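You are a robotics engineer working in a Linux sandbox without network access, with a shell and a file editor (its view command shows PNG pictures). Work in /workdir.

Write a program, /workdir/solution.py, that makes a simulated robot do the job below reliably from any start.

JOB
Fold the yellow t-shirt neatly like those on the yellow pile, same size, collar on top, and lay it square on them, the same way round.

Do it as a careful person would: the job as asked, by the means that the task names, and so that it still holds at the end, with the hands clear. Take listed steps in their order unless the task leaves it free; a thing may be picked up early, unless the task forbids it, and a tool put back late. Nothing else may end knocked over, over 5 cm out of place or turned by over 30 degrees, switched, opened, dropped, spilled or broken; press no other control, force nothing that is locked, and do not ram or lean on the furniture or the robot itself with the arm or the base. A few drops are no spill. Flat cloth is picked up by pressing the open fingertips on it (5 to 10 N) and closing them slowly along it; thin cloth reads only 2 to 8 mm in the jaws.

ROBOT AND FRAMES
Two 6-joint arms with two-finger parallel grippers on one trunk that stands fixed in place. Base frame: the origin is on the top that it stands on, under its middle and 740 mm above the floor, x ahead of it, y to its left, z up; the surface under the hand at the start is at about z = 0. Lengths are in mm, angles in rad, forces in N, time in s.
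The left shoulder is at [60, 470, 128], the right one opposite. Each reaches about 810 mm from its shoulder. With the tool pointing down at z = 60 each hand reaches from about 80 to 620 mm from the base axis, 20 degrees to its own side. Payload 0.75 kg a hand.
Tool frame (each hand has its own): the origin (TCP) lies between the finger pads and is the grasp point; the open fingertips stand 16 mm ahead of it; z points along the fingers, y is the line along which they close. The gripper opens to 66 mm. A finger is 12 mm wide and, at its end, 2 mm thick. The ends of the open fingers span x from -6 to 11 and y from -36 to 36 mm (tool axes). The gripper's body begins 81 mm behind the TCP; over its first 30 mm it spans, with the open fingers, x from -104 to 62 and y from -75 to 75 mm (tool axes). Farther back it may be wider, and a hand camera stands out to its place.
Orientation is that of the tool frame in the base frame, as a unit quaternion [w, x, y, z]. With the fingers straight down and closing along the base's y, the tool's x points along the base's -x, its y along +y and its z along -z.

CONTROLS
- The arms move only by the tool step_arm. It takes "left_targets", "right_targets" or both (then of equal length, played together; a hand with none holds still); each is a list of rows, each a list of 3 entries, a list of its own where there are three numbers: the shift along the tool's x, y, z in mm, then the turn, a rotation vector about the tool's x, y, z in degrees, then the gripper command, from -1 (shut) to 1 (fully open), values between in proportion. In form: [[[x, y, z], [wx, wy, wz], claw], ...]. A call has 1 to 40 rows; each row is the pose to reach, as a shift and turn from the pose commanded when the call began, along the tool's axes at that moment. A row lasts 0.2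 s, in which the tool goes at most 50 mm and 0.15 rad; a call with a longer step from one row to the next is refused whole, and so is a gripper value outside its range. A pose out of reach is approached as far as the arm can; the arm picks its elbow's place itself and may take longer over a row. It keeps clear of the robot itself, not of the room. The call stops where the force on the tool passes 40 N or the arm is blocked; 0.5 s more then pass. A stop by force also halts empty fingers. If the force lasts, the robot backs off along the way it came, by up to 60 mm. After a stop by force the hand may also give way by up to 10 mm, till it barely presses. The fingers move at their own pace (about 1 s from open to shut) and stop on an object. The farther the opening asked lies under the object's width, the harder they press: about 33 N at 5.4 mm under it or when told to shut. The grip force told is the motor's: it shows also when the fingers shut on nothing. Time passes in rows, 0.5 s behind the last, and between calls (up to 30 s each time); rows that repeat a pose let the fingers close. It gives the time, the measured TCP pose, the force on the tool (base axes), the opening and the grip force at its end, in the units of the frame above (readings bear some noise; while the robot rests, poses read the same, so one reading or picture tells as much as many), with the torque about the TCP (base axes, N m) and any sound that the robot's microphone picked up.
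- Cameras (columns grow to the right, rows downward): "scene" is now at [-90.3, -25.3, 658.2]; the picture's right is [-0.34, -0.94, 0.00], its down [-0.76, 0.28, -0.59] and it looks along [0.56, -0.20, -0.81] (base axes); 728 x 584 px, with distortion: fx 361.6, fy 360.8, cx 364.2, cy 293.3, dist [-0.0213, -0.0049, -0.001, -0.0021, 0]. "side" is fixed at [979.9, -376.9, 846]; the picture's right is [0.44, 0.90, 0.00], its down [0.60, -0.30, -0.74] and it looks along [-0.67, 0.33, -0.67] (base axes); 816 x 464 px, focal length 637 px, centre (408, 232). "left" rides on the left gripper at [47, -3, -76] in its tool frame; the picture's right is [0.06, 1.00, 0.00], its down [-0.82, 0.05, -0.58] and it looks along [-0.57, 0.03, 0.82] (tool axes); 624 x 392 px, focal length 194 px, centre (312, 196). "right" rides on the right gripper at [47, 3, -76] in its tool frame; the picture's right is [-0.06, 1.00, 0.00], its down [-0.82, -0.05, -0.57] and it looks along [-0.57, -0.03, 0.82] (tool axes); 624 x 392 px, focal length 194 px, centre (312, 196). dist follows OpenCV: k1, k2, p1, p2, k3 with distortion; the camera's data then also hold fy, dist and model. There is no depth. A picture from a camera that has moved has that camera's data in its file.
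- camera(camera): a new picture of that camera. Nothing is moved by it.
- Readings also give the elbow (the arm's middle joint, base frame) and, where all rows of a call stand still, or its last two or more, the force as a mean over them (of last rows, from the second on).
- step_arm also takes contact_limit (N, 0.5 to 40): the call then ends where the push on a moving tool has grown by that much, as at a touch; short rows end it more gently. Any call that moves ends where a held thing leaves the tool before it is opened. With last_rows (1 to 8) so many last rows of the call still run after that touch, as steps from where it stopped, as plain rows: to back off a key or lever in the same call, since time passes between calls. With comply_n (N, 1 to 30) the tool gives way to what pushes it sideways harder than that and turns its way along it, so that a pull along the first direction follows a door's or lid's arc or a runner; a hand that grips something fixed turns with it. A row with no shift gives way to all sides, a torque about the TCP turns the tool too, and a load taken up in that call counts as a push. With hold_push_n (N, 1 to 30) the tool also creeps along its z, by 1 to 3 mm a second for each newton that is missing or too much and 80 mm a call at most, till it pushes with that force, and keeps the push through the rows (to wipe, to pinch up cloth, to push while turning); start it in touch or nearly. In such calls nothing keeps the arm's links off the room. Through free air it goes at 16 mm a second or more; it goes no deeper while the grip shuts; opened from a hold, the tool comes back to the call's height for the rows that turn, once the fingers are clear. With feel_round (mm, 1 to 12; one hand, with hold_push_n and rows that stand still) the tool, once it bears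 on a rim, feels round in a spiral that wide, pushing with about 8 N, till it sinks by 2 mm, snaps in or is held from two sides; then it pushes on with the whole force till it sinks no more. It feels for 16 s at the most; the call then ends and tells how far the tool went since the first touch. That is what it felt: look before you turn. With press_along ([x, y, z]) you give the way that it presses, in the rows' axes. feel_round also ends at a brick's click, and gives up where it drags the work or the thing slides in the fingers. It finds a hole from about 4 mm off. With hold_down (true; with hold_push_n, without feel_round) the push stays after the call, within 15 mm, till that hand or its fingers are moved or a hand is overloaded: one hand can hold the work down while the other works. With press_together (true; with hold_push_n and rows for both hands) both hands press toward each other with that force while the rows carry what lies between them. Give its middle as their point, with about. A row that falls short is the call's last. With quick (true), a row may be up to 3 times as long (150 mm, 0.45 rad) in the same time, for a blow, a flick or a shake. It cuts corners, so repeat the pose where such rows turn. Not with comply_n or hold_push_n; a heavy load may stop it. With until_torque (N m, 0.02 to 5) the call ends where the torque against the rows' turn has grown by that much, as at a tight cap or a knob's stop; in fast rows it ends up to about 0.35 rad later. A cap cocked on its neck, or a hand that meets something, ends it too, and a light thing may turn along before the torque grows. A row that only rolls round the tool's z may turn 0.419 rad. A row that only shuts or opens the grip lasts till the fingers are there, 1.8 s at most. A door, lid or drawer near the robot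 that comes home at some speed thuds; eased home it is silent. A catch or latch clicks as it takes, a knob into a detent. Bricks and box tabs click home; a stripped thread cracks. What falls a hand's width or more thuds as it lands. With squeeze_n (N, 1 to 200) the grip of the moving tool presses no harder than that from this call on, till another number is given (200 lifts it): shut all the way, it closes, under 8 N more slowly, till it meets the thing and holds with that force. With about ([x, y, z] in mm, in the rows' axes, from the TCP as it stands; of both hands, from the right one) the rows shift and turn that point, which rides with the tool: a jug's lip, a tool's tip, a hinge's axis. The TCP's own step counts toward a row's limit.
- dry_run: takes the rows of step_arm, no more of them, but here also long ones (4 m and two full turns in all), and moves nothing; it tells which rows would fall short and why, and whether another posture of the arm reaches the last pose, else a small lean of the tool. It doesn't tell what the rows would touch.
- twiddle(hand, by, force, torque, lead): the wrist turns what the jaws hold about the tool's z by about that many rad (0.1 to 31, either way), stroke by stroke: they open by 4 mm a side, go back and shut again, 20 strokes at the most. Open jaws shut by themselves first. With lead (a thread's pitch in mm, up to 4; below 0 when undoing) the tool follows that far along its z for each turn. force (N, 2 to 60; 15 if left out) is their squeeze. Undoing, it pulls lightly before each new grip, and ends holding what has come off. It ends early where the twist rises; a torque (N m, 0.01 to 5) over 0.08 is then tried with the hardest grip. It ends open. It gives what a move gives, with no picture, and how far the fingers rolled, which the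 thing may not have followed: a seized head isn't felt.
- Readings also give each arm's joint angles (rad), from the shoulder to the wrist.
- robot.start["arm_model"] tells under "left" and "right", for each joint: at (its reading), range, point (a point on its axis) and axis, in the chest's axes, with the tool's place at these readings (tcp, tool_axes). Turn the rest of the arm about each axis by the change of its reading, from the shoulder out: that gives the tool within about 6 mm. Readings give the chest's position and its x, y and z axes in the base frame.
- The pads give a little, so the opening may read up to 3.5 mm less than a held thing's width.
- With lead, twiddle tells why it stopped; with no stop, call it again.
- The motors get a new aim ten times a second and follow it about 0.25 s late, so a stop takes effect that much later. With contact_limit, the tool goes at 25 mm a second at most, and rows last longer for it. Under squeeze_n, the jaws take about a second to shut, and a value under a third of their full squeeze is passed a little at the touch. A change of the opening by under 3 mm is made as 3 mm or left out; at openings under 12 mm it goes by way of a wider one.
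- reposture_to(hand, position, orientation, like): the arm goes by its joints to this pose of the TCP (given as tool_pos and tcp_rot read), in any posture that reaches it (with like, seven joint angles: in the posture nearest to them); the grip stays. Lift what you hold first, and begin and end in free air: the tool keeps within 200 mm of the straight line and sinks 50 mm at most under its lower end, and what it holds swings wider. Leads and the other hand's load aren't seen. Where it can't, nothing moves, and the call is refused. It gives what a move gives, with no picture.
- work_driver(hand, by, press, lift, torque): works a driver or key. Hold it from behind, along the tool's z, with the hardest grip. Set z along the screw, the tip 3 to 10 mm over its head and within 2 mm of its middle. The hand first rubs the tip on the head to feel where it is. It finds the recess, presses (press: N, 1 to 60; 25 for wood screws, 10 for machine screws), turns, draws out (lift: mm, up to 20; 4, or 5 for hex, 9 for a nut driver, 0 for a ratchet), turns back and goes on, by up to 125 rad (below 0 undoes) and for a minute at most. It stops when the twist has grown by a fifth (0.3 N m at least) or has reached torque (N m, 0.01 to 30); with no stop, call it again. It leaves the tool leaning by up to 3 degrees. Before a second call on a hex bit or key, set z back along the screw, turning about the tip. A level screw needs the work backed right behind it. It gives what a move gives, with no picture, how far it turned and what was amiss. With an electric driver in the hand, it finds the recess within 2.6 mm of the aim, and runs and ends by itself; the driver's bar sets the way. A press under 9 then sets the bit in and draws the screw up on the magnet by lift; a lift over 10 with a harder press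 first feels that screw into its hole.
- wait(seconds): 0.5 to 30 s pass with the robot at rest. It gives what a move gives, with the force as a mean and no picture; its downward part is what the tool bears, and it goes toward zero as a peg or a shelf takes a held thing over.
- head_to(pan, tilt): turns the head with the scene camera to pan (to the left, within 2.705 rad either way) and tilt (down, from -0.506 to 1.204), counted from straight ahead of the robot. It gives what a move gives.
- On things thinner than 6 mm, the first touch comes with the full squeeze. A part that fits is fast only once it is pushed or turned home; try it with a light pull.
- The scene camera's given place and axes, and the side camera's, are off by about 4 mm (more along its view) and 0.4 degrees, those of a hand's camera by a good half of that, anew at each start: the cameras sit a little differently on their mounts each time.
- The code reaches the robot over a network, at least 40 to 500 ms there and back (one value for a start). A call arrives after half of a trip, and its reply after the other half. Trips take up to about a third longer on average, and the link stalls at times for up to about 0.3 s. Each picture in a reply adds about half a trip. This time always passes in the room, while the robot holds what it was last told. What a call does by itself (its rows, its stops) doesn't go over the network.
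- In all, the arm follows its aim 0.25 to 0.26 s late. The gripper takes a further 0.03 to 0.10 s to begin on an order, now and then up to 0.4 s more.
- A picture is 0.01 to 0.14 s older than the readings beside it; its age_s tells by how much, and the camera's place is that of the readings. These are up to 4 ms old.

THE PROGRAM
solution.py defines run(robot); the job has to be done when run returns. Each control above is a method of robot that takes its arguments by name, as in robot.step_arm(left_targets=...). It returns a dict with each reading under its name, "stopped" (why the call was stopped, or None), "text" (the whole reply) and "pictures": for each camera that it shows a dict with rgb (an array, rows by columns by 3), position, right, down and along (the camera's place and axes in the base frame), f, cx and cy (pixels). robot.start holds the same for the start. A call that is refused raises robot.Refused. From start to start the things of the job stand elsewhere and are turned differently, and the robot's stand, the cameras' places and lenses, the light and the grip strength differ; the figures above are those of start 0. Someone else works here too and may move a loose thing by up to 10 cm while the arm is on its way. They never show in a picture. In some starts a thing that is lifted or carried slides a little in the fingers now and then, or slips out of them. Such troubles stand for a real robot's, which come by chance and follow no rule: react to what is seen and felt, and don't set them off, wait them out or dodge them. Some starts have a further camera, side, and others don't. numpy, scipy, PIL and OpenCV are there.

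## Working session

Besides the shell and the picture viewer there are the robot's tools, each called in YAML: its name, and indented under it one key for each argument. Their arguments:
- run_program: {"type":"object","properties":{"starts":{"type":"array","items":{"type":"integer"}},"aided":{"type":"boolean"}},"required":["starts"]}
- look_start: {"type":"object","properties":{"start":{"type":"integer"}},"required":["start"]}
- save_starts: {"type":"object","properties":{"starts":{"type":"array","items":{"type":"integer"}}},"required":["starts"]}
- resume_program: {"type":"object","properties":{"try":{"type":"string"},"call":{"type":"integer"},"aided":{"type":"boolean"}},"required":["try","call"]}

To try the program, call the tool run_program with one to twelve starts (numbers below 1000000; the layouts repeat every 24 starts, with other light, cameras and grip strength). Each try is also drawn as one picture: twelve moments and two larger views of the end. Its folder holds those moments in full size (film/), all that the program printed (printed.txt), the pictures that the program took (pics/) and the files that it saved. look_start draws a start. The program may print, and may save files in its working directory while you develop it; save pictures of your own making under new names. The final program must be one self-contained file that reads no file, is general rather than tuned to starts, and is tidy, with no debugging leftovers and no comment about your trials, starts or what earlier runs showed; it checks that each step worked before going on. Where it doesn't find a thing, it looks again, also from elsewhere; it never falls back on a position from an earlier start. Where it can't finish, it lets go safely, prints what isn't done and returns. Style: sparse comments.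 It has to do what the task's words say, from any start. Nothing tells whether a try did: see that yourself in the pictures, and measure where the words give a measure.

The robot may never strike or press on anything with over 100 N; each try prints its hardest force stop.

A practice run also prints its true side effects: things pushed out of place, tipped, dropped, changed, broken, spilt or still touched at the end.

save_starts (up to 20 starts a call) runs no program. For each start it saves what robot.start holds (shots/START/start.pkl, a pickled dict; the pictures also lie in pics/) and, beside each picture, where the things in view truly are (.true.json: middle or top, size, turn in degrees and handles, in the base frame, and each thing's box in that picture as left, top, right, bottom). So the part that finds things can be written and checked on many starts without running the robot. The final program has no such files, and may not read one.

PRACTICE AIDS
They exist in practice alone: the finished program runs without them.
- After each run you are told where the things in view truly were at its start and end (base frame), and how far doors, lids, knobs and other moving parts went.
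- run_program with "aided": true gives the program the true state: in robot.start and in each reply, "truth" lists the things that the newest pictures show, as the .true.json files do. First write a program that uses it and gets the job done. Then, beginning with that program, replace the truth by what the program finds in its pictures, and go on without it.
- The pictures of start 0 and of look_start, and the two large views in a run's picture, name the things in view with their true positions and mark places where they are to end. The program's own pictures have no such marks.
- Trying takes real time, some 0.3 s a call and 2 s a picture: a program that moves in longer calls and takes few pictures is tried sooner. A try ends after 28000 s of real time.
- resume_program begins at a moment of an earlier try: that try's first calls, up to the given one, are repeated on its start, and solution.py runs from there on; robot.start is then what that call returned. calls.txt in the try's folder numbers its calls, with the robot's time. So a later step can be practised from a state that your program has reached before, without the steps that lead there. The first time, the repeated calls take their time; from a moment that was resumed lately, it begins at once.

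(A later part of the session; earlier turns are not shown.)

View /workdir/tmp/g0.png

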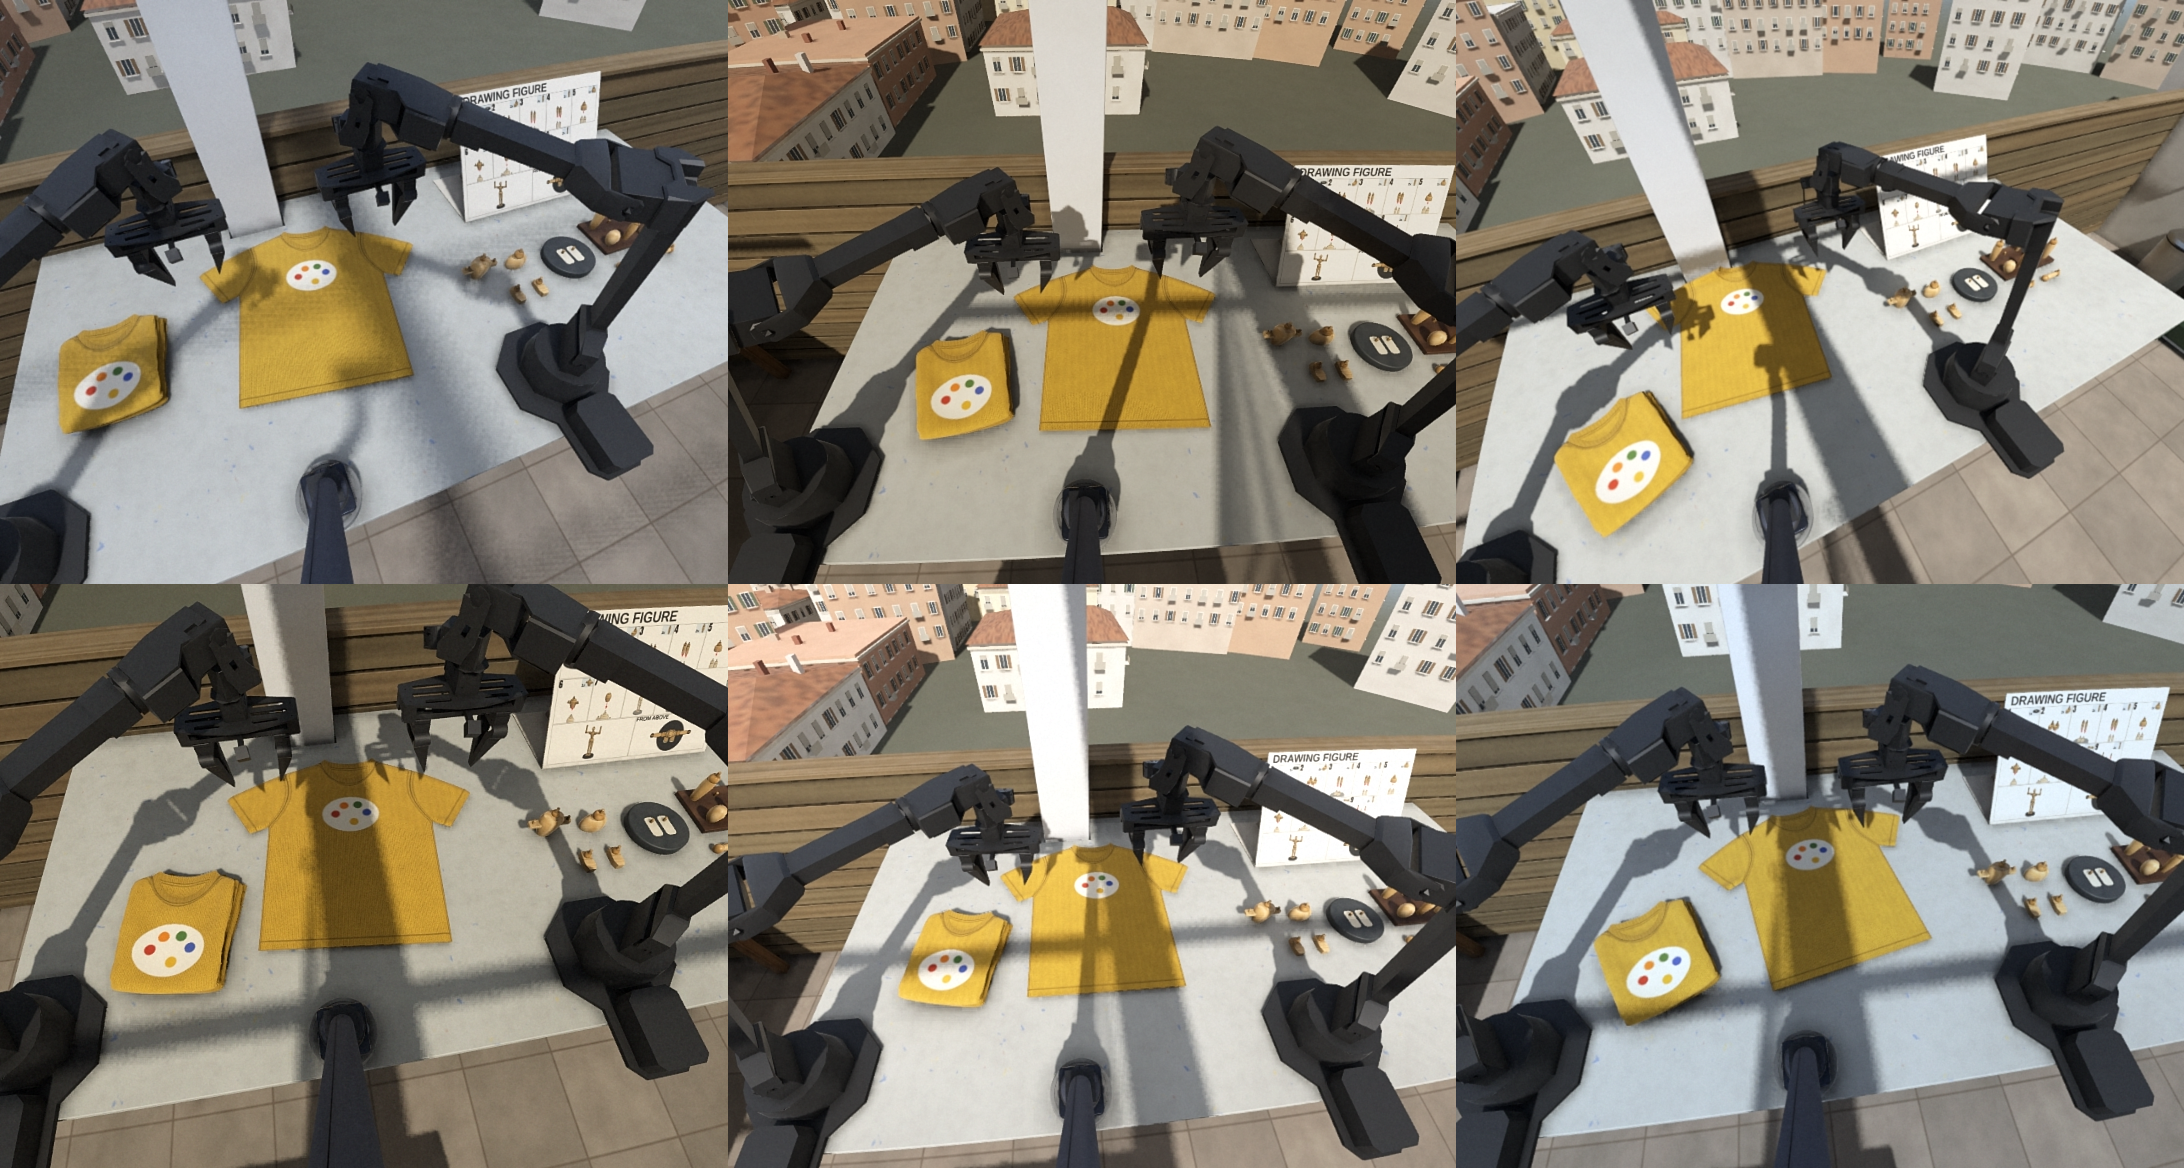

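View /workdir/tmp/g1.png

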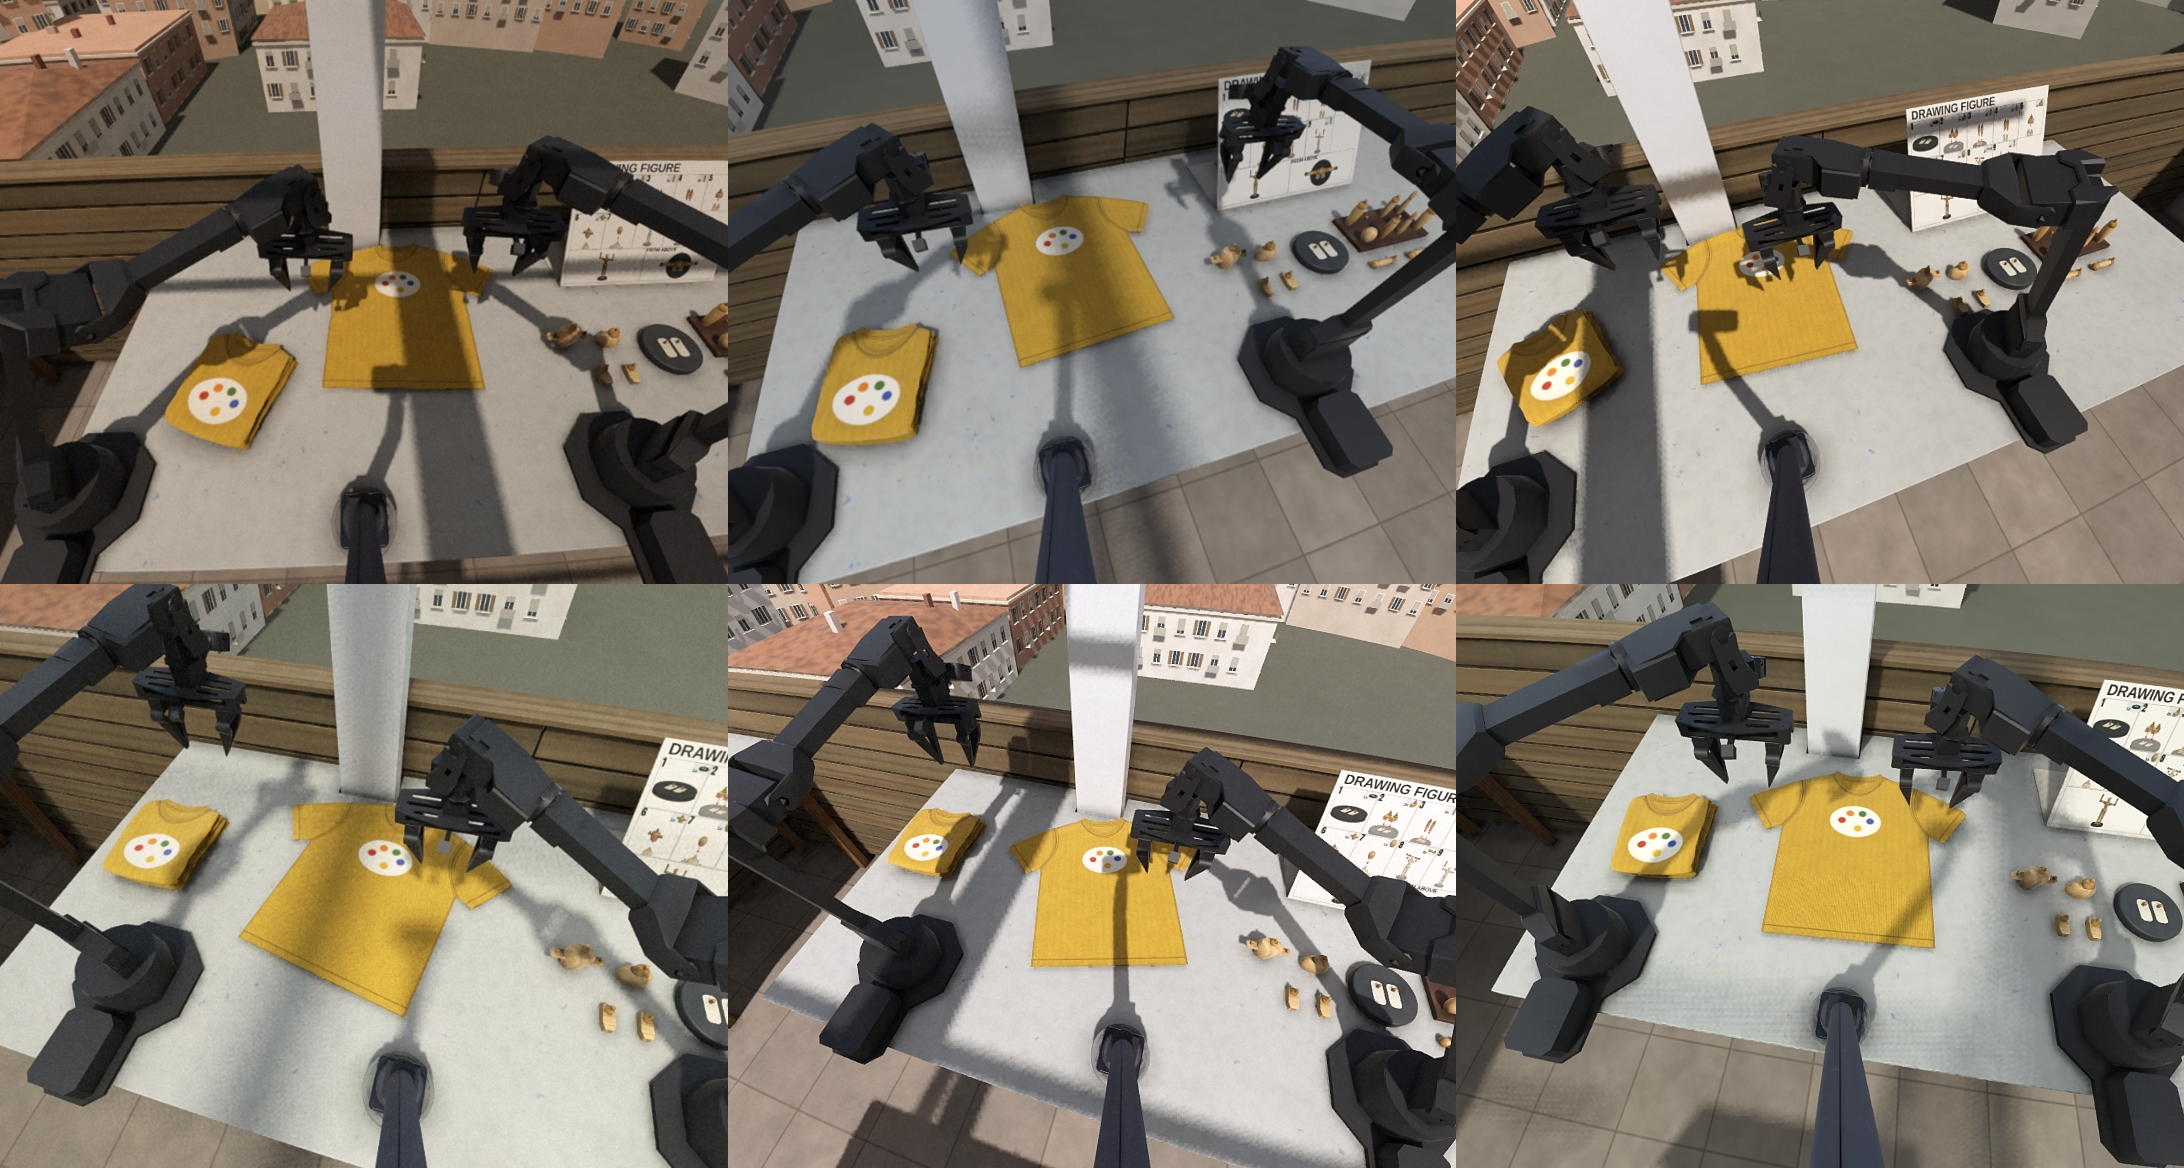

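```bash
cd /workdir && python3 -c "
import json,glob
for s in range(12):
    print(s)
    seen=[]
    for f in sorted(glob.glob(f'shots/{s}/pics/*.true.json')):
        for t in json.load(open(f))['things']:
            t.pop('box',None); t.pop('own_corners',None)
            if t not in seen: seen.append(t); print('   ',t)
"; python3 -c "
import numpy,scipy,cv2,PIL;print(numpy.__version__,scipy.__version__,cv2.__version__)
import pkgutil;print([m.name for m in pkgutil.iter_modules() if 'site-packages' in str(m.module_finder)])"
```

```text
0
    {'name': 'yellow t-shirt', 'centre': [401.0, -83.0, 2.0], 'corners': [[197.0, 116.0, 2.0], [147.0, -213.0, 2.0], [477.0, -350.0, 3.0], [552.0, 149.0, 3.0]], 'top_z': 8.0, 'lies_open': 1.0, 'neck': [602.0, -113.0, 2.0]}
    {'name': 'folded yellow t-shirt', 'centre': [350.0, 330.0, 31.0], 'size': [189.0, 229.0, 21.0], 'yaw': -87.0, 'tilt': 0, 'foot_top_z': [21.0, 42.0]}
    {'name': 'folded yellow t-shirt', 'centre': [363.0, 324.0, 10.0], 'size': [189.0, 229.0, 21.0], 'yaw': -89.0, 'tilt': 0, 'foot_top_z': [-2.0, 22.0]}
    {'name': 'wooden chest', 'centre': [324.0, -455.0, 39.0], 'size': [88.0, 33.0, 78.0], 'yaw': -90.0, 'tilt': 0, 'foot_top_z': [0.0, 78.0]}
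    {'name': 'wooden foot', 'centre': [239.0, -510.0, 17.0], 'size': [21.0, 42.0, 34.0], 'yaw': -90.0, 'tilt': 0, 'foot_top_z': [0.0, 34.0]}
1
    {'name': 'yellow t-shirt', 'centre': [373.0, -88.0, 2.0], 'corners': [[146.0, 84.0, 2.0], [137.0, -248.0, 2.0], [481.0, -343.0, 3.0], [494.0, 161.0, 3.0]], 'top_z': 8.0, 'lies_open': 1.0, 'neck': [576.0, -93.0, 2.0]}
    {'name': 'folded yellow t-shirt', 'centre': [249.0, 242.0, 31.0], 'size': [189.0, 229.0, 21.0], 'yaw': -76.0, 'tilt': 0, 'foot_top_z': [21.0, 42.0]}
    {'name': 'folded yellow t-shirt', 'centre': [263.0, 243.0, 10.0], 'size': [189.0, 229.0, 21.0], 'yaw': -79.0, 'tilt': 0, 'foot_top_z': [-2.0, 22.0]}
    {'name': 'wooden chest', 'centre': [324.0, -455.0, 39.0], 'size': [88.0, 33.0, 78.0], 'yaw': -90.0, 'tilt': 0, 'foot_top_z': [0.0, 78.0]}
    {'name': 'wooden foot', 'centre': [239.0, -510.0, 17.0], 'size': [21.0, 42.0, 34.0], 'yaw': -90.0, 'tilt': 0, 'foot_top_z': [0.0, 34.0]}
2
    {'name': 'yellow t-shirt', 'centre': [458.0, -56.0, 2.0], 'corners': [[250.0, 139.0, 2.0], [207.0, -191.0, 2.0], [540.0, -321.0, 3.0], [605.0, 178.0, 3.0]], 'top_z': 31.0, 'lies_open': 1.0, 'neck': [657.0, -81.0, 4.0]}
    {'name': 'folded yellow t-shirt', 'centre': [215.0, 247.0, 31.0], 'size': [189.0, 229.0, 21.0], 'yaw': -67.0, 'tilt': 0, 'foot_top_z': [21.0, 42.0]}
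    {'name': 'folded yellow t-shirt', 'centre': [228.0, 243.0, 10.0], 'size': [189.0, 229.0, 21.0], 'yaw': -69.0, 'tilt': 0, 'foot_top_z': [-2.0, 22.0]}
    {'name': 'wooden chest', 'centre': [324.0, -455.0, 39.0], 'size': [88.0, 33.0, 78.0], 'yaw': -90.0, 'tilt': 0, 'foot_top_z': [0.0, 78.0]}
    {'name': 'wooden foot', 'centre': [239.0, -510.0, 17.0], 'size': [21.0, 42.0, 34.0], 'yaw': -90.0, 'tilt': 0, 'foot_top_z': [0.0, 34.0]}
    {'name': 'wooden pelvis', 'centre': [325.0, -560.0, 27.0], 'size': [54.0, 32.0, 54.0], 'yaw': -90.0, 'tilt': 0, 'foot_top_z': [0.0, 55.0]}
    {'name': 'wooden foot', 'centre': [239.0, -570.0, 17.0], 'size': [21.0, 42.0, 34.0], 'yaw': -90.0, 'tilt': 0, 'foot_top_z': [0.0, 34.0]}
3
    {'name': 'yellow t-shirt', 'centre': [372.0, -66.0, 2.0], 'corners': [[160.0, 125.0, 2.0], [124.0, -206.0, 2.0], [458.0, -329.0, 3.0], [514.0, 173.0, 3.0]], 'top_z': 8.0, 'lies_open': 1.0, 'neck': [574.0, -88.0, 2.0]}
    {'name': 'folded yellow t-shirt', 'centre': [213.0, 255.0, 31.0], 'size': [189.0, 229.0, 21.0], 'yaw': -98.0, 'tilt': 0, 'foot_top_z': [21.0, 42.0]}
    {'name': 'folded yellow t-shirt', 'centre': [222.0, 239.0, 10.0], 'size': [189.0, 229.0, 21.0], 'yaw': -100.0, 'tilt': 0, 'foot_top_z': [-2.0, 22.0]}
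    {'name': 'wooden chest', 'centre': [324.0, -455.0, 39.0], 'size': [88.0, 33.0, 78.0], 'yaw': -90.0, 'tilt': 0, 'foot_top_z': [0.0, 78.0]}
    {'name': 'wooden foot', 'centre': [239.0, -510.0, 17.0], 'size': [21.0, 42.0, 34.0], 'yaw': -90.0, 'tilt': 0, 'foot_top_z': [0.0, 34.0]}
    {'name': 'wooden pelvis', 'centre': [325.0, -560.0, 27.0], 'size': [54.0, 32.0, 54.0], 'yaw': -90.0, 'tilt': 0, 'foot_top_z': [0.0, 55.0]}
4
    {'name': 'yellow t-shirt', 'centre': [409.0, -70.0, 2.0], 'corners': [[528.0, 180.0, 3.0], [181.0, 100.0, 2.0], [175.0, -232.0, 2.0], [519.0, -324.0, 3.0]], 'top_z': 8.0, 'lies_open': 1.0, 'neck': [612.0, -74.0, 2.0]}
    {'name': 'folded yellow t-shirt', 'centre': [283.0, 255.0, 31.0], 'size': [189.0, 229.0, 21.0], 'yaw': -99.0, 'tilt': 0, 'foot_top_z': [21.0, 42.0]}
    {'name': 'folded yellow t-shirt', 'centre': [291.0, 241.0, 10.0], 'size': [189.0, 229.0, 21.0], 'yaw': -102.0, 'tilt': 0, 'foot_top_z': [-2.0, 22.0]}
    {'name': 'wooden chest', 'centre': [324.0, -455.0, 39.0], 'size': [88.0, 33.0, 78.0], 'yaw': -90.0, 'tilt': 0, 'foot_top_z': [0.0, 78.0]}
    {'name': 'wooden foot', 'centre': [239.0, -510.0, 17.0], 'size': [21.0, 42.0, 34.0], 'yaw': -90.0, 'tilt': 0, 'foot_top_z': [0.0, 34.0]}
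5
    {'name': 'yellow t-shirt', 'centre': [394.0, -66.0, 2.0], 'corners': [[453.0, 203.0, 3.0], [133.0, 50.0, 2.0], [202.0, -276.0, 2.0], [558.0, -289.0, 3.0]], 'top_z': 10.0, 'lies_open': 1.0, 'neck': [593.0, -24.0, 2.0]}
    {'name': 'folded yellow t-shirt', 'centre': [222.0, 267.0, 31.0], 'size': [189.0, 229.0, 21.0], 'yaw': -64.0, 'tilt': 0, 'foot_top_z': [21.0, 42.0]}
    {'name': 'folded yellow t-shirt', 'centre': [235.0, 262.0, 10.0], 'size': [189.0, 229.0, 21.0], 'yaw': -67.0, 'tilt': 0, 'foot_top_z': [-2.0, 22.0]}
    {'name': 'wooden chest', 'centre': [324.0, -455.0, 39.0], 'size': [88.0, 33.0, 78.0], 'yaw': -90.0, 'tilt': 0, 'foot_top_z': [0.0, 78.0]}
    {'name': 'wooden foot', 'centre': [239.0, -510.0, 17.0], 'size': [21.0, 42.0, 34.0], 'yaw': -90.0, 'tilt': 0, 'foot_top_z': [0.0, 34.0]}
6
    {'name': 'yellow t-shirt', 'centre': [464.0, -102.0, 2.0], 'corners': [[243.0, 77.0, 2.0], [224.0, -255.0, 2.0], [566.0, -359.0, 3.0], [595.0, 140.0, 4.0]], 'top_z': 24.0, 'lies_open': 1.0, 'neck': [666.0, -111.0, 2.0]}
    {'name': 'folded yellow t-shirt', 'centre': [248.0, 255.0, 31.0], 'size': [189.0, 229.0, 21.0], 'yaw': -109.0, 'tilt': 0, 'foot_top_z': [21.0, 42.0]}
    {'name': 'folded yellow t-shirt', 'centre': [254.0, 246.0, 10.0], 'size': [189.0, 229.0, 21.0], 'yaw': -112.0, 'tilt': 0, 'foot_top_z': [-2.0, 22.0]}
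    {'name': 'wooden chest', 'centre': [324.0, -455.0, 39.0], 'size': [88.0, 33.0, 78.0], 'yaw': -90.0, 'tilt': 0, 'foot_top_z': [0.0, 78.0]}
    {'name': 'wooden foot', 'centre': [239.0, -510.0, 17.0], 'size': [21.0, 42.0, 34.0], 'yaw': -90.0, 'tilt': 0, 'foot_top_z': [0.0, 34.0]}
    {'name': 'wooden pelvis', 'centre': [325.0, -560.0, 27.0], 'size': [54.0, 32.0, 54.0], 'yaw': -90.0, 'tilt': 0, 'foot_top_z': [0.0, 55.0]}
    {'name': 'wooden foot', 'centre': [239.0, -570.0, 17.0], 'size': [21.0, 42.0, 34.0], 'yaw': -90.0, 'tilt': 0, 'foot_top_z': [0.0, 34.0]}
7
    {'name': 'yellow t-shirt', 'centre': [445.0, -106.0, 2.0], 'corners': [[543.0, 153.0, 4.0], [203.0, 45.0, 2.0], [225.0, -288.0, 3.0], [574.0, -350.0, 2.0]], 'top_z': 10.0, 'lies_open': 1.0, 'neck': [647.0, -93.0, 2.0]}
    {'name': 'wooden chest', 'centre': [324.0, -455.0, 39.0], 'size': [88.0, 33.0, 78.0], 'yaw': -90.0, 'tilt': 0, 'foot_top_z': [0.0, 78.0]}
    {'name': 'wooden pelvis', 'centre': [325.0, -560.0, 27.0], 'size': [54.0, 32.0, 54.0], 'yaw': -90.0, 'tilt': 0, 'foot_top_z': [0.0, 55.0]}
    {'name': 'wooden foot', 'centre': [239.0, -510.0, 17.0], 'size': [21.0, 42.0, 34.0], 'yaw': -90.0, 'tilt': 0, 'foot_top_z': [0.0, 34.0]}
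    {'name': 'folded yellow t-shirt', 'centre': [244.0, 300.0, 31.0], 'size': [189.0, 229.0, 21.0], 'yaw': -101.0, 'tilt': 0, 'foot_top_z': [21.0, 42.0]}
    {'name': 'wooden foot', 'centre': [239.0, -570.0, 17.0], 'size': [21.0, 42.0, 34.0], 'yaw': -90.0, 'tilt': 0, 'foot_top_z': [0.0, 34.0]}
    {'name': 'folded yellow t-shirt', 'centre': [246.0, 293.0, 10.0], 'size': [189.0, 229.0, 21.0], 'yaw': -102.0, 'tilt': 0, 'foot_top_z': [-2.0, 22.0]}
    {'name': 'figure plinth', 'centre': [295.0, -690.0, 15.0], 'size': [124.0, 124.0, 30.0], 'yaw': -90.0, 'tilt': 0, 'foot_top_z': [0.0, 31.0]}
    {'name': 'leaflet', 'centre': [588.0, -730.0, 133.0], 'size': [420.0, 193.0, 265.0], 'yaw': -90.0, 'tilt': 0, 'foot_top_z': [0.0, 265.0]}
    {'name': 'wooden thigh', 'centre': [354.0, -815.0, 51.0], 'size': [24.0, 24.0, 78.0], 'yaw': -90.0, 'tilt': 0, 'foot_top_z': [12.0, 91.0]}
    {'name': 'wooden head', 'centre': [294.0, -815.0, 32.0], 'size': [30.0, 30.0, 40.0], 'yaw': -90.0, 'tilt': 0, 'foot_top_z': [12.0, 52.0]}
    {'name': 'wooden upper arm', 'centre': [227.0, -820.0, 13.0], 'size': [70.0, 20.0, 26.0], 'yaw': -90.0, 'tilt': 0, 'foot_top_z': [0.0, 26.0]}
    {'name': 'wooden shin', 'centre': [294.0, -868.0, 47.0], 'size': [18.0, 18.0, 70.0], 'yaw': -90.0, 'tilt': 0, 'foot_top_z': [12.0, 83.0]}
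8
    {'name': 'yellow t-shirt', 'centre': [415.0, -51.0, 2.0], 'corners': [[199.0, 135.0, 2.0], [170.0, -196.0, 2.0], [508.0, -312.0, 3.0], [554.0, 188.0, 3.0]], 'top_z': 16.0, 'lies_open': 1.0, 'neck': [616.0, -67.0, 2.0]}
    {'name': 'wooden chest', 'centre': [274.0, -405.0, 39.0], 'size': [88.0, 33.0, 78.0], 'yaw': -90.0, 'tilt': 0, 'foot_top_z': [0.0, 78.0]}
    {'name': 'folded yellow t-shirt', 'centre': [331.0, 404.0, 31.0], 'size': [189.0, 229.0, 21.0], 'yaw': -64.0, 'tilt': 0, 'foot_top_z': [21.0, 42.0]}
    {'name': 'folded yellow t-shirt', 'centre': [343.0, 399.0, 10.0], 'size': [189.0, 229.0, 21.0], 'yaw': -67.0, 'tilt': 0, 'foot_top_z': [-2.0, 22.0]}
    {'name': 'wooden foot', 'centre': [189.0, -460.0, 17.0], 'size': [21.0, 42.0, 34.0], 'yaw': -90.0, 'tilt': 0, 'foot_top_z': [0.0, 34.0]}
    {'name': 'wooden pelvis', 'centre': [275.0, -510.0, 27.0], 'size': [54.0, 32.0, 54.0], 'yaw': -90.0, 'tilt': 0, 'foot_top_z': [0.0, 55.0]}
9
    {'name': 'yellow t-shirt', 'centre': [371.0, 128.0, 2.0], 'corners': [[178.0, 337.0, 2.0], [111.0, 11.0, 2.0], [433.0, -142.0, 3.0], [534.0, 352.0, 3.0]], 'top_z': 8.0, 'lies_open': 1.0, 'neck': [570.0, 87.0, 2.0]}
    {'name': 'folded yellow t-shirt', 'centre': [344.0, 579.0, 31.0], 'size': [189.0, 229.0, 21.0], 'yaw': -88.0, 'tilt': 0, 'foot_top_z': [21.0, 42.0]}
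    {'name': 'wooden chest', 'centre': [274.0, -255.0, 39.0], 'size': [88.0, 33.0, 78.0], 'yaw': -90.0, 'tilt': 0, 'foot_top_z': [0.0, 78.0]}
    {'name': 'folded yellow t-shirt', 'centre': [355.0, 572.0, 10.0], 'size': [189.0, 229.0, 21.0], 'yaw': -91.0, 'tilt': 0, 'foot_top_z': [-2.0, 22.0]}
    {'name': 'wooden foot', 'centre': [189.0, -310.0, 17.0], 'size': [21.0, 42.0, 34.0], 'yaw': -90.0, 'tilt': 0, 'foot_top_z': [0.0, 34.0]}
    {'name': 'wooden pelvis', 'centre': [275.0, -360.0, 27.0], 'size': [54.0, 32.0, 54.0], 'yaw': -90.0, 'tilt': 0, 'foot_top_z': [0.0, 55.0]}
    {'name': 'wooden foot', 'centre': [189.0, -370.0, 17.0], 'size': [21.0, 42.0, 34.0], 'yaw': -90.0, 'tilt': 0, 'foot_top_z': [0.0, 34.0]}
10
    {'name': 'yellow t-shirt', 'centre': [385.0, 123.0, 2.0], 'corners': [[424.0, 397.0, 3.0], [116.0, 217.0, 2.0], [210.0, -102.0, 2.0], [566.0, -87.0, 3.0]], 'top_z': 9.0, 'lies_open': 1.0, 'neck': [580.0, 180.0, 2.0]}
    {'name': 'wooden chest', 'centre': [274.0, -255.0, 39.0], 'size': [88.0, 33.0, 78.0], 'yaw': -90.0, 'tilt': 0, 'foot_top_z': [0.0, 78.0]}
    {'name': 'folded yellow t-shirt', 'centre': [374.0, 592.0, 31.0], 'size': [189.0, 229.0, 21.0], 'yaw': -86.0, 'tilt': 0, 'foot_top_z': [21.0, 42.0]}
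    {'name': 'folded yellow t-shirt', 'centre': [388.0, 588.0, 10.0], 'size': [189.0, 229.0, 21.0], 'yaw': -88.0, 'tilt': 0, 'foot_top_z': [-2.0, 22.0]}
    {'name': 'wooden foot', 'centre': [189.0, -310.0, 17.0], 'size': [21.0, 42.0, 34.0], 'yaw': -90.0, 'tilt': 0, 'foot_top_z': [0.0, 34.0]}
    {'name': 'wooden pelvis', 'centre': [275.0, -360.0, 27.0], 'size': [54.0, 32.0, 54.0], 'yaw': -90.0, 'tilt': 0, 'foot_top_z': [0.0, 55.0]}
    {'name': 'wooden foot', 'centre': [189.0, -370.0, 17.0], 'size': [21.0, 42.0, 34.0], 'yaw': -90.0, 'tilt': 0, 'foot_top_z': [0.0, 34.0]}
11
    {'name': 'yellow t-shirt', 'centre': [379.0, 15.0, 2.0], 'corners': [[481.0, 273.0, 3.0], [139.0, 169.0, 2.0], [157.0, -163.0, 2.0], [506.0, -230.0, 3.0]], 'top_z': 9.0, 'lies_open': 1.0, 'neck': [582.0, 26.0, 2.0]}
    {'name': 'wooden chest', 'centre': [324.0, -355.0, 39.0], 'size': [88.0, 33.0, 78.0], 'yaw': -90.0, 'tilt': 0, 'foot_top_z': [0.0, 78.0]}
    {'name': 'folded yellow t-shirt', 'centre': [326.0, 432.0, 31.0], 'size': [189.0, 229.0, 21.0], 'yaw': -82.0, 'tilt': 0, 'foot_top_z': [21.0, 42.0]}
    {'name': 'folded yellow t-shirt', 'centre': [339.0, 431.0, 10.0], 'size': [189.0, 229.0, 21.0], 'yaw': -85.0, 'tilt': 0, 'foot_top_z': [-2.0, 22.0]}
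    {'name': 'wooden foot', 'centre': [239.0, -410.0, 17.0], 'size': [21.0, 42.0, 34.0], 'yaw': -90.0, 'tilt': 0, 'foot_top_z': [0.0, 34.0]}
    {'name': 'wooden pelvis', 'centre': [325.0, -460.0, 27.0], 'size': [54.0, 32.0, 54.0], 'yaw': -90.0, 'tilt': 0, 'foot_top_z': [0.0, 55.0]}
    {'name': 'wooden foot', 'centre': [239.0, -470.0, 17.0], 'size': [21.0, 42.0, 34.0], 'yaw': -90.0, 'tilt': 0, 'foot_top_z': [0.0, 34.0]}
2.3.5 1.16.1 4.12.0
['OpenGL', 'PIL', 'absl', 'etils', 'fsspec', 'glfw', 'importlib_resources', 'mujoco', 'numpy', 'scipy', 'typing_extensions', 'zipp']
```

```bash
cd /workdir && mkdir -p dev && cat > dev/vis.py <<'EOF'
import numpy as np, cv2, json, pickle
from PIL import Image
def project(c,P):
    P=np.asarray(P,float)-np.asarray(c['position'])
    z=P@np.asarray(c['along']); x=P@np.asarray(c['right'])/z; y=P@np.asarray(c['down'])/z
    if c.get('dist') is not None:
        k1,k2,p1,p2,k3=c['dist']; r=x*x+y*y; g=1+k1*r+k2*r*r+k3*r**3
        x,y=x*g+2*p1*x*y+p2*(r+2*x*x), y*g+p1*(r+2*y*y)+2*p2*x*y
        x=np.where(r>3,1e3,x)
    x=np.where(z<=0,1e3,x)
    return np.stack([c['cx']+c['f']*x,c['cy']+c.get('fy',c['f'])*y],-1)
def top(c,z=0,xr=(-150,800),yr=(-600,750),s=1.0,grid=True):
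    xs=np.arange(xr[1],xr[0],-s); ys=np.arange(yr[1],yr[0],-s)
    X,Y=np.meshgrid(xs,ys,indexing='ij')
    uv=project(c,np.stack([X,Y,np.full_like(X,z)],-1)).astype(np.float32)
    im=cv2.remap(c['rgb'],uv[...,0]-.5,uv[...,1]-.5,cv2.INTER_CUBIC)
    if grid:
        for x in range(-200,900,100):
            for y in range(-700,900,100):
                p=(int((yr[1]-y)/s),int((xr[1]-x)/s)); cv2.drawMarker(im,p,(255,0,0),cv2.MARKER_CROSS,7,1)
            cv2.putText(im,str(x),(2,int((xr[1]-x)/s)),0,.4,(255,0,0),1)
        for y in range(-700,900,100): cv2.putText(im,str(y),(int((yr[1]-y)/s),12),0,.4,(255,0,0),1)
    return im
def load(p):
    c=json.load(open(p[:-4]+'.json')); c['rgb']=np.array(Image.open(p).convert('RGB')); return c
def start(s): return pickle.load(open(f'/workdir/shots/{s}/start.pkl','rb'))
def sheet(ims,cols,path,w=None):
    if w: ims=[cv2.resize(i,(w,int(i.shape[0]*w/i.shape[1])),interpolation=cv2.INTER_AREA) for i in ims]
    H=max(i.shape[0] for i in ims); W=max(i.shape[1] for i in ims); rows=-(-len(ims)//cols)
    o=np.zeros((rows*H,cols*W,3),np.uint8)
    for k,i in enumerate(ims): o[k//cols*H:k//cols*H+i.shape[0],k%cols*W:k%cols*W+i.shape[1]]=i
    Image.fromarray(o).save(path)
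EOF
cd dev && python3 -c "
from vis import *
sheet([top(start(3)['pictures']['scene'],2,yr=(-600,600))],1,'../tmp/a.png')
import mujoco; print(mujoco.__version__)
for s in range(12):
    d=start(s);c=d['pictures']['scene'];print(s,c['f'],d['head pan, tilt'],d['left_tool_pos'],d['right_tool_pos'],d['left_tcp_rot'],d['chest position'],d['arm_model']['left']['point'][1],d['pictures']['side']['position'],d['pictures']['left']['f'])
"
```

```text
3.10.0
0 361.6 [-0.347, 0.937] [338.8, 103.7, 236.2] [304.8, -180.7, 272.4] [-0.004, 0.001, 1.0, 0.006] [-0.1, 0.1, 128.0] [60.0, 470.0, 0.0] [ 979.9 -376.9  846. ] 193.8
1 338.7 [-0.037, 0.859] [338.6, 103.4, 206.8] [310.9, -170.0, 268.9] [-0.004, 0.001, 1.0, 0.005] [-0.1, 0.1, 127.8] [60.0, 470.0, 0.0] [ 730.9 -260.5  624.7] 193.8
2 312.9 [-0.419, 0.846] [330.1, 127.8, 207.0] [409.3, -271.8, 207.6] [-0.005, 0.0, 1.0, 0.005] [-0.1, -0.2, 128.0] [60.0, 470.0, 0.0] [ 734.3 -396.2  592.7] 193.8
3 398.6 [-0.161, 1.047] [345.1, 80.7, 231.0] [298.2, -191.8, 265.4] [-0.003, 0.0, 1.0, 0.006] [0.1, -0.1, 128.1] [60.0, 470.0, 0.0] [ 828.2 -290.1  499.1] 193.8
4 324.7 [-0.093, 0.845] [334.4, 117.4, 207.1] [312.3, -167.5, 260.3] [-0.004, 0.001, 1.0, 0.005] [-0.1, 0.1, 128.1] [60.0, 470.0, 0.0] [ 739.  -193.5  643.2] 193.8
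5 353.5 [-0.113, 0.939] [342.0, 93.5, 230.4] [314.1, -164.1, 251.4] [-0.004, 0.0, 1.0, 0.006] [-0.1, 0.1, 127.9] [60.0, 470.0, 0.0] [ 864.6 -175.3  490.6] 193.8
6 349.3 [-0.044, 0.862] [345.1, 81.0, 206.3] [340.0, -244.0, 243.4] [-0.003, 0.001, 1.0, 0.005] [-0.0, 0.1, 128.0] [60.0, 470.0, 0.0] [-31.5 388.2 523. ] 193.8
7 357.9 [-0.265, 0.977] [333.3, 119.6, 207.0] [395.9, -470.5, 205.0] [-0.003, 0.0, 1.0, 0.005] [-0.0, -0.0, 128.2] [60.0, 470.0, 0.0] [ 842.7 -373.3  675.2] 193.8
8 330.8 [-0.332, 0.97] [323.4, 144.8, 269.1] [271.6, -102.3, 207.1] [-0.004, 0.001, 1.0, 0.005] [0.1, -0.1, 128.1] [60.0, 470.0, 0.0] [ 855.9 -100.1  501.7] 193.8
9 395.8 [0.258, 0.944] [368.7, 403.1, 276.9] [289.7, 0.8, 205.6] [-0.003, 0.001, 1.0, 0.002] [-0.1, 0.0, 127.9] [60.0, 470.0, 0.0] [687.9 509.9 637.2] 193.8
10 319.5 [0.272, 0.93] [373.7, 428.8, 300.7] [289.9, -10.1, 205.8] [-0.005, 0.0, 1.0, 0.0] [0.0, 0.0, 128.0] [60.0, 470.0, 0.0] [711.4 517.6 650.5] 193.8
11 351.9 [0.154, 1.049] [298.4, 191.3, 254.3] [338.6, -102.4, 206.7] [-0.004, 0.001, 1.0, 0.004] [0.1, 0.1, 127.8] [60.0, 470.0, 0.0] [519.4 360.9 716. ] 193.8
```

View /workdir/tmp/a.png

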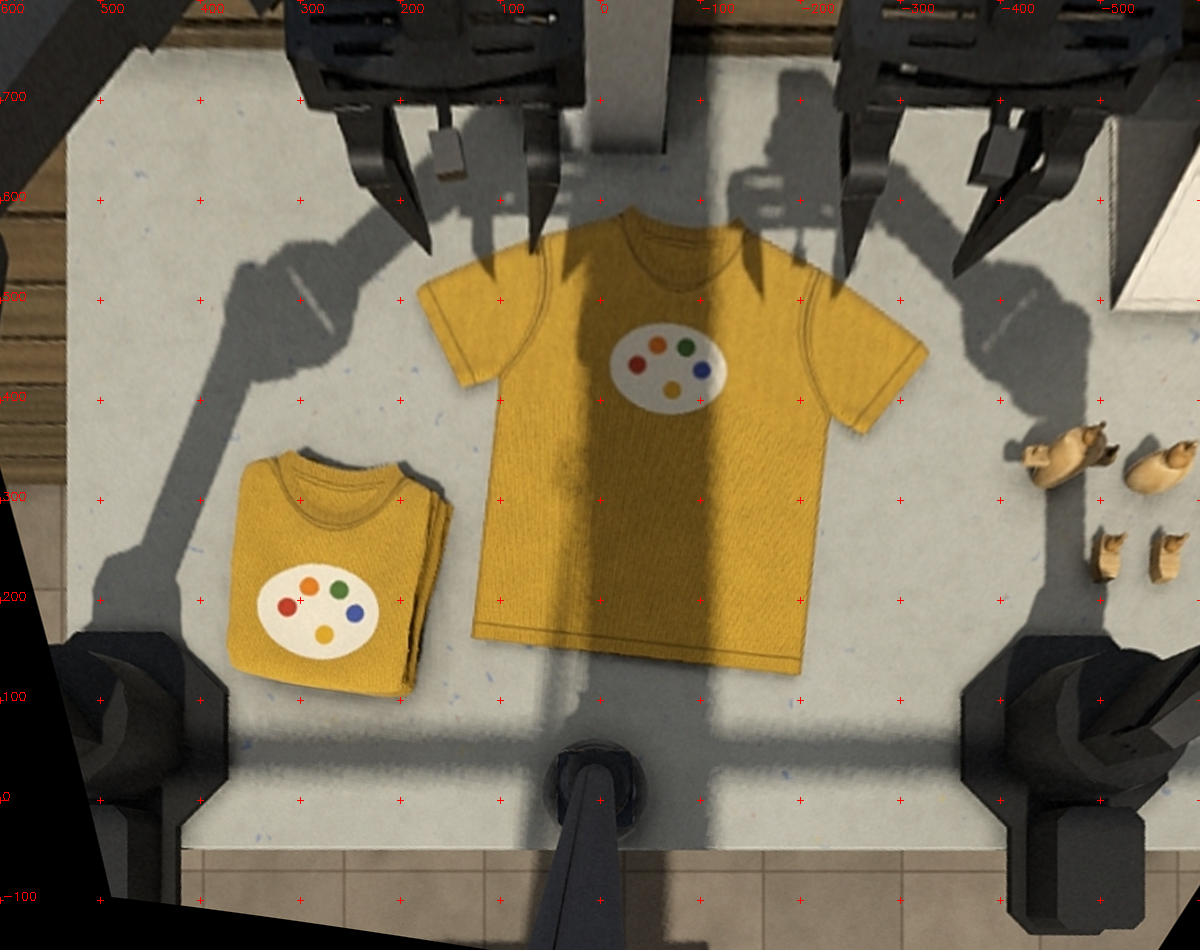

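```bash
cd /workdir && cat > solution.py <<'EOF'
import numpy as np, time
from scipy.spatial.transform import Rotation as Rot
DOWN=np.diag([-1.,1,-1])
def run(robot):
    st=robot.start
    print([k for k in dir(robot) if not k.startswith('_')])
    cmd={s:[np.array(st[s+'_tool_pos'],float),Rot.from_quat(st[s+'_tcp_rot'],scalar_first=True).as_matrix()] for s in ('left','right')}
    def show(r,s,tag):
        print(tag,'t',r['t'],'cmd',cmd[s][0].round(1),'pos',r[s+'_tool_pos'],'rot',r[s+'_tcp_rot'],'F',r[s+'_contact_force'],'open',r[s+'_opening'],r[s+'_gripper_force'],r['stopped'],list(r.get('pictures',{})),'wall',round(time.time()-t0,1))
    def go(s,p,g,n=None,R=DOWN,g0=None,**kw):
        p0,R0=cmd[s]; d=R0.T@(np.array(p)-p0); w=Rot.from_matrix(R0.T@R).as_rotvec(degrees=True)
        n=n or int(max(np.linalg.norm(d)/35,np.linalg.norm(w)/7))+1
        g0=g if g0 is None else g0
        rows=[[list(d*k/n),list(w*k/n),g0+(g-g0)*k/n] for k in range(1,n+1)]
        r=robot.step_arm(**{s+'_targets':rows},**kw); cmd[s]=[np.array(p,float),R]
        show(r,s,'go'); return r
    t0=time.time()
    r=robot.dry_run(right_targets=[[[-600,0,0],[0,0,0],1]]); print(r)
    r=go('right',[190,-150,60],0.2); print(r['text'])
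    for z in (30,24,20,16,12,8,4):
        r=go('right',[190,-150,z],0.2,n=2)
    robot.camera(camera='right'); robot.camera(camera='side')
    r=go('right',[190,-150,4],-1,n=8,g0=0.2)
    r=robot.camera(camera='right'); print(r['text'])
    r=go('right',[190,-150,60],-1,n=5)
    robot.camera(camera='right'); robot.camera(camera='scene'); robot.camera(camera='side')
    r=go('right',[200,-130,160],-1,n=6)
    robot.camera(camera='right'); robot.camera(camera='scene'); r=robot.camera(camera='side')
    print(r.get('truth'))
    r=go('right',[190,-150,30],-1,n=8)
    r=go('right',[190,-150,30],0.2,n=3)
    r=go('right',[190,-250,200],0.2)
    robot.camera(camera='scene')
    print(time.time()-t0)
EOF
```

```text
(no output)
```

run_program:
  starts: [3]
  aided: true

```text
start 3: the program ran to its end; ended at 32 s after 25 calls; force stops 0; side effects: none; picture: runs/002_start3/film.png
truly, at the start (base frame, mm): yellow t-shirt middle [372.0, -66.0, 2.0], its own corners (two of the hem, then the upper outer ends) [[160.0, 125.0, 2.0], [124.0, -206.0, 2.0], [458.0, -329.0, 3.0], [514.0, 173.0, 3.0]], the middle of its top edge [574.0, -88.0, 2.0], 100% lying open; folded yellow t-shirt middle [213.0, 255.0, 31.0], turned -98.0 degrees; folded yellow t-shirt middle [222.0, 239.0, 10.0], turned -100.0 degrees; wooden chest middle [324.0, -455.0, 39.0], turned -90.0 degrees; wooden foot middle [239.0, -510.0, 17.0], turned -90.0 degrees; wooden pelvis middle [325.0, -560.0, 27.0], turned -90.0 degrees
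truly, at the end (base frame, mm): yellow t-shirt middle [338.0, -81.0, 6.0], its own corners (two of the hem, then the upper outer ends) [[118.0, 48.0, 4.0], [132.0, -172.0, 2.0], [383.0, -318.0, 2.0], [470.0, 153.0, 3.0]], the middle of its top edge [534.0, -106.0, 2.0], 86% lying open; wooden chest middle [324.0, -455.0, 39.0], turned -90.0 degrees; folded yellow t-shirt middle [213.0, 255.0, 31.0], turned -98.0 degrees; folded yellow t-shirt middle [222.0, 239.0, 10.0], turned -100.0 degrees; wooden foot middle [239.0, -510.0, 17.0], turned -90.0 degrees; wooden foot middle [239.0, -570.0, 17.0], turned -90.0 degrees; wooden pelvis middle [325.0, -560.0, 27.0], turned -90.0 degrees
9
go t 5.6 cmd [ 190. -150.   20.] pos [191.0, -146.7, 24.9] rot [0.004, 0.003, 1.0, 0.004] F [0.5, 2.4, 6.2] open 39.9 0.0 None [] wall 7.6
go t 6.7 cmd [ 190. -150.   16.] pos [191.6, -146.8, 21.3] rot [0.004, 0.003, 1.0, 0.004] F [0.9, 3.1, 6.2] open 39.9 0.0 None [] wall 13.3
go t 7.8 cmd [ 190. -150.   12.] pos [192.5, -146.8, 18.3] rot [0.004, 0.002, 1.0, 0.004] F [-0.3, 2.2, 8.3] open 39.9 0.1 None [] wall 18.4
go t 9.4 cmd [ 190. -150.    8.] pos [193.2, -145.0, 17.7] rot [0.005, 0.003, 1.0, 0.009] F [-1.0, -0.6, 19.5] open 39.1 0.4 None [] wall 29.1
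go t 10.5 cmd [ 190. -150.    4.] pos [193.3, -144.5, 17.6] rot [0.005, 0.003, 1.0, 0.01] F [-0.9, 0.9, 26.9] open 39.9 2.1 None [] wall 36.8
go t 19.6 cmd [ 190. -150.    4.] pos [196.1, -142.8, 17.5] rot [0.01, 0.003, 1.0, 0.018] F [1.0, 3.6, 21.2] open 5.3 6.6 None [] wall 90.5
taken
go t 21.6 cmd [ 190. -150.   60.] pos [189.3, -152.8, 49.9] rot [-0.001, -0.001, 1.0, -0.011] F [0.8, -1.0, -8.9] open 4.6 4.4 None [] wall 103.3
go t 24.4 cmd [ 200. -130.  160.] pos [199.2, -130.4, 151.4] rot [-0.001, -0.001, 1.0, -0.013] F [0.4, -0.1, -8.1] open 4.6 4.1 None [] wall 120.8
[{'name': 'yellow t-shirt', 'centre': [338.0, -78.0, 25.0], 'corners': [[460.0, 161.0, 3.0], [119.0, 47.0, 5.0], [371.0, -321.0, 3.0], [543.0, -162.0, 2.0]], 'top_z': 148.0, 'own_corners': [[119.0, 47.0, 5.0], [140.0, -138.0, 89.0], [383.0, -318.0, 2.0], [470.0, 153.0, 3.0]], 'lies_open': 0.84, 'neck': [534.0, -107.0, 2.0]}, {'name': 'folded yellow t-shirt', 'centre': [213.0, 255.0, 31.0], 'size': [189.0, 229.0, 21.0], 'yaw': -98.0, 'tilt': 0, 'foot_top_z': [21.0, 42.0]}, {'name': 'folded yellow t-shirt', 'centre': [222.0, 239.0, 10.0], 'size': [189.0, 229.0, 21.0], 'yaw': -100.0, 'tilt': 0, 'foot_top_z': [-2.0, 22.0]}, {'name': 'wooden chest', 'centre': [324.0, -455.0, 39.0], 'size': [88.0, 33.0, 78.0], 'yaw': -90.0, 'tilt': 0, 'foot_top_z': [0.0, 78.0]}, {'name': 'wooden foot', 'centre': [239.0, -510.0, 17.0], 'size': [21.0, 42.0, 34.0], 'yaw': -90.0, 'tilt': 0, 'foot_top_z': [0.0, 34.0]}]
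go t 27.7 cmd [ 190. -150.   30.] pos [191.7, -148.0, 37.1] rot [0.006, -0.003, 1.0, 0.004] F [0.1, 2.8, 5.7] open 4.6 3.9 None [] wall 142.6
go t 29.8 cmd [ 190. -150.   30.] pos [191.9, -148.3, 36.6] rot [0.006, -0.003, 1.0, 0.004] F [1.0, 1.2, -0.6] open 39.5 0.1 None [] wall 154.4
go t 31.7 cmd [ 190. -250.  200.] pos [188.5, -254.0, 195.3] rot [0.0, 0.001, 1.0, -0.007] F [-1.0, 1.2, -7.6] open 39.5 0.2 None [] wall 161.4
164.14320874214172
```

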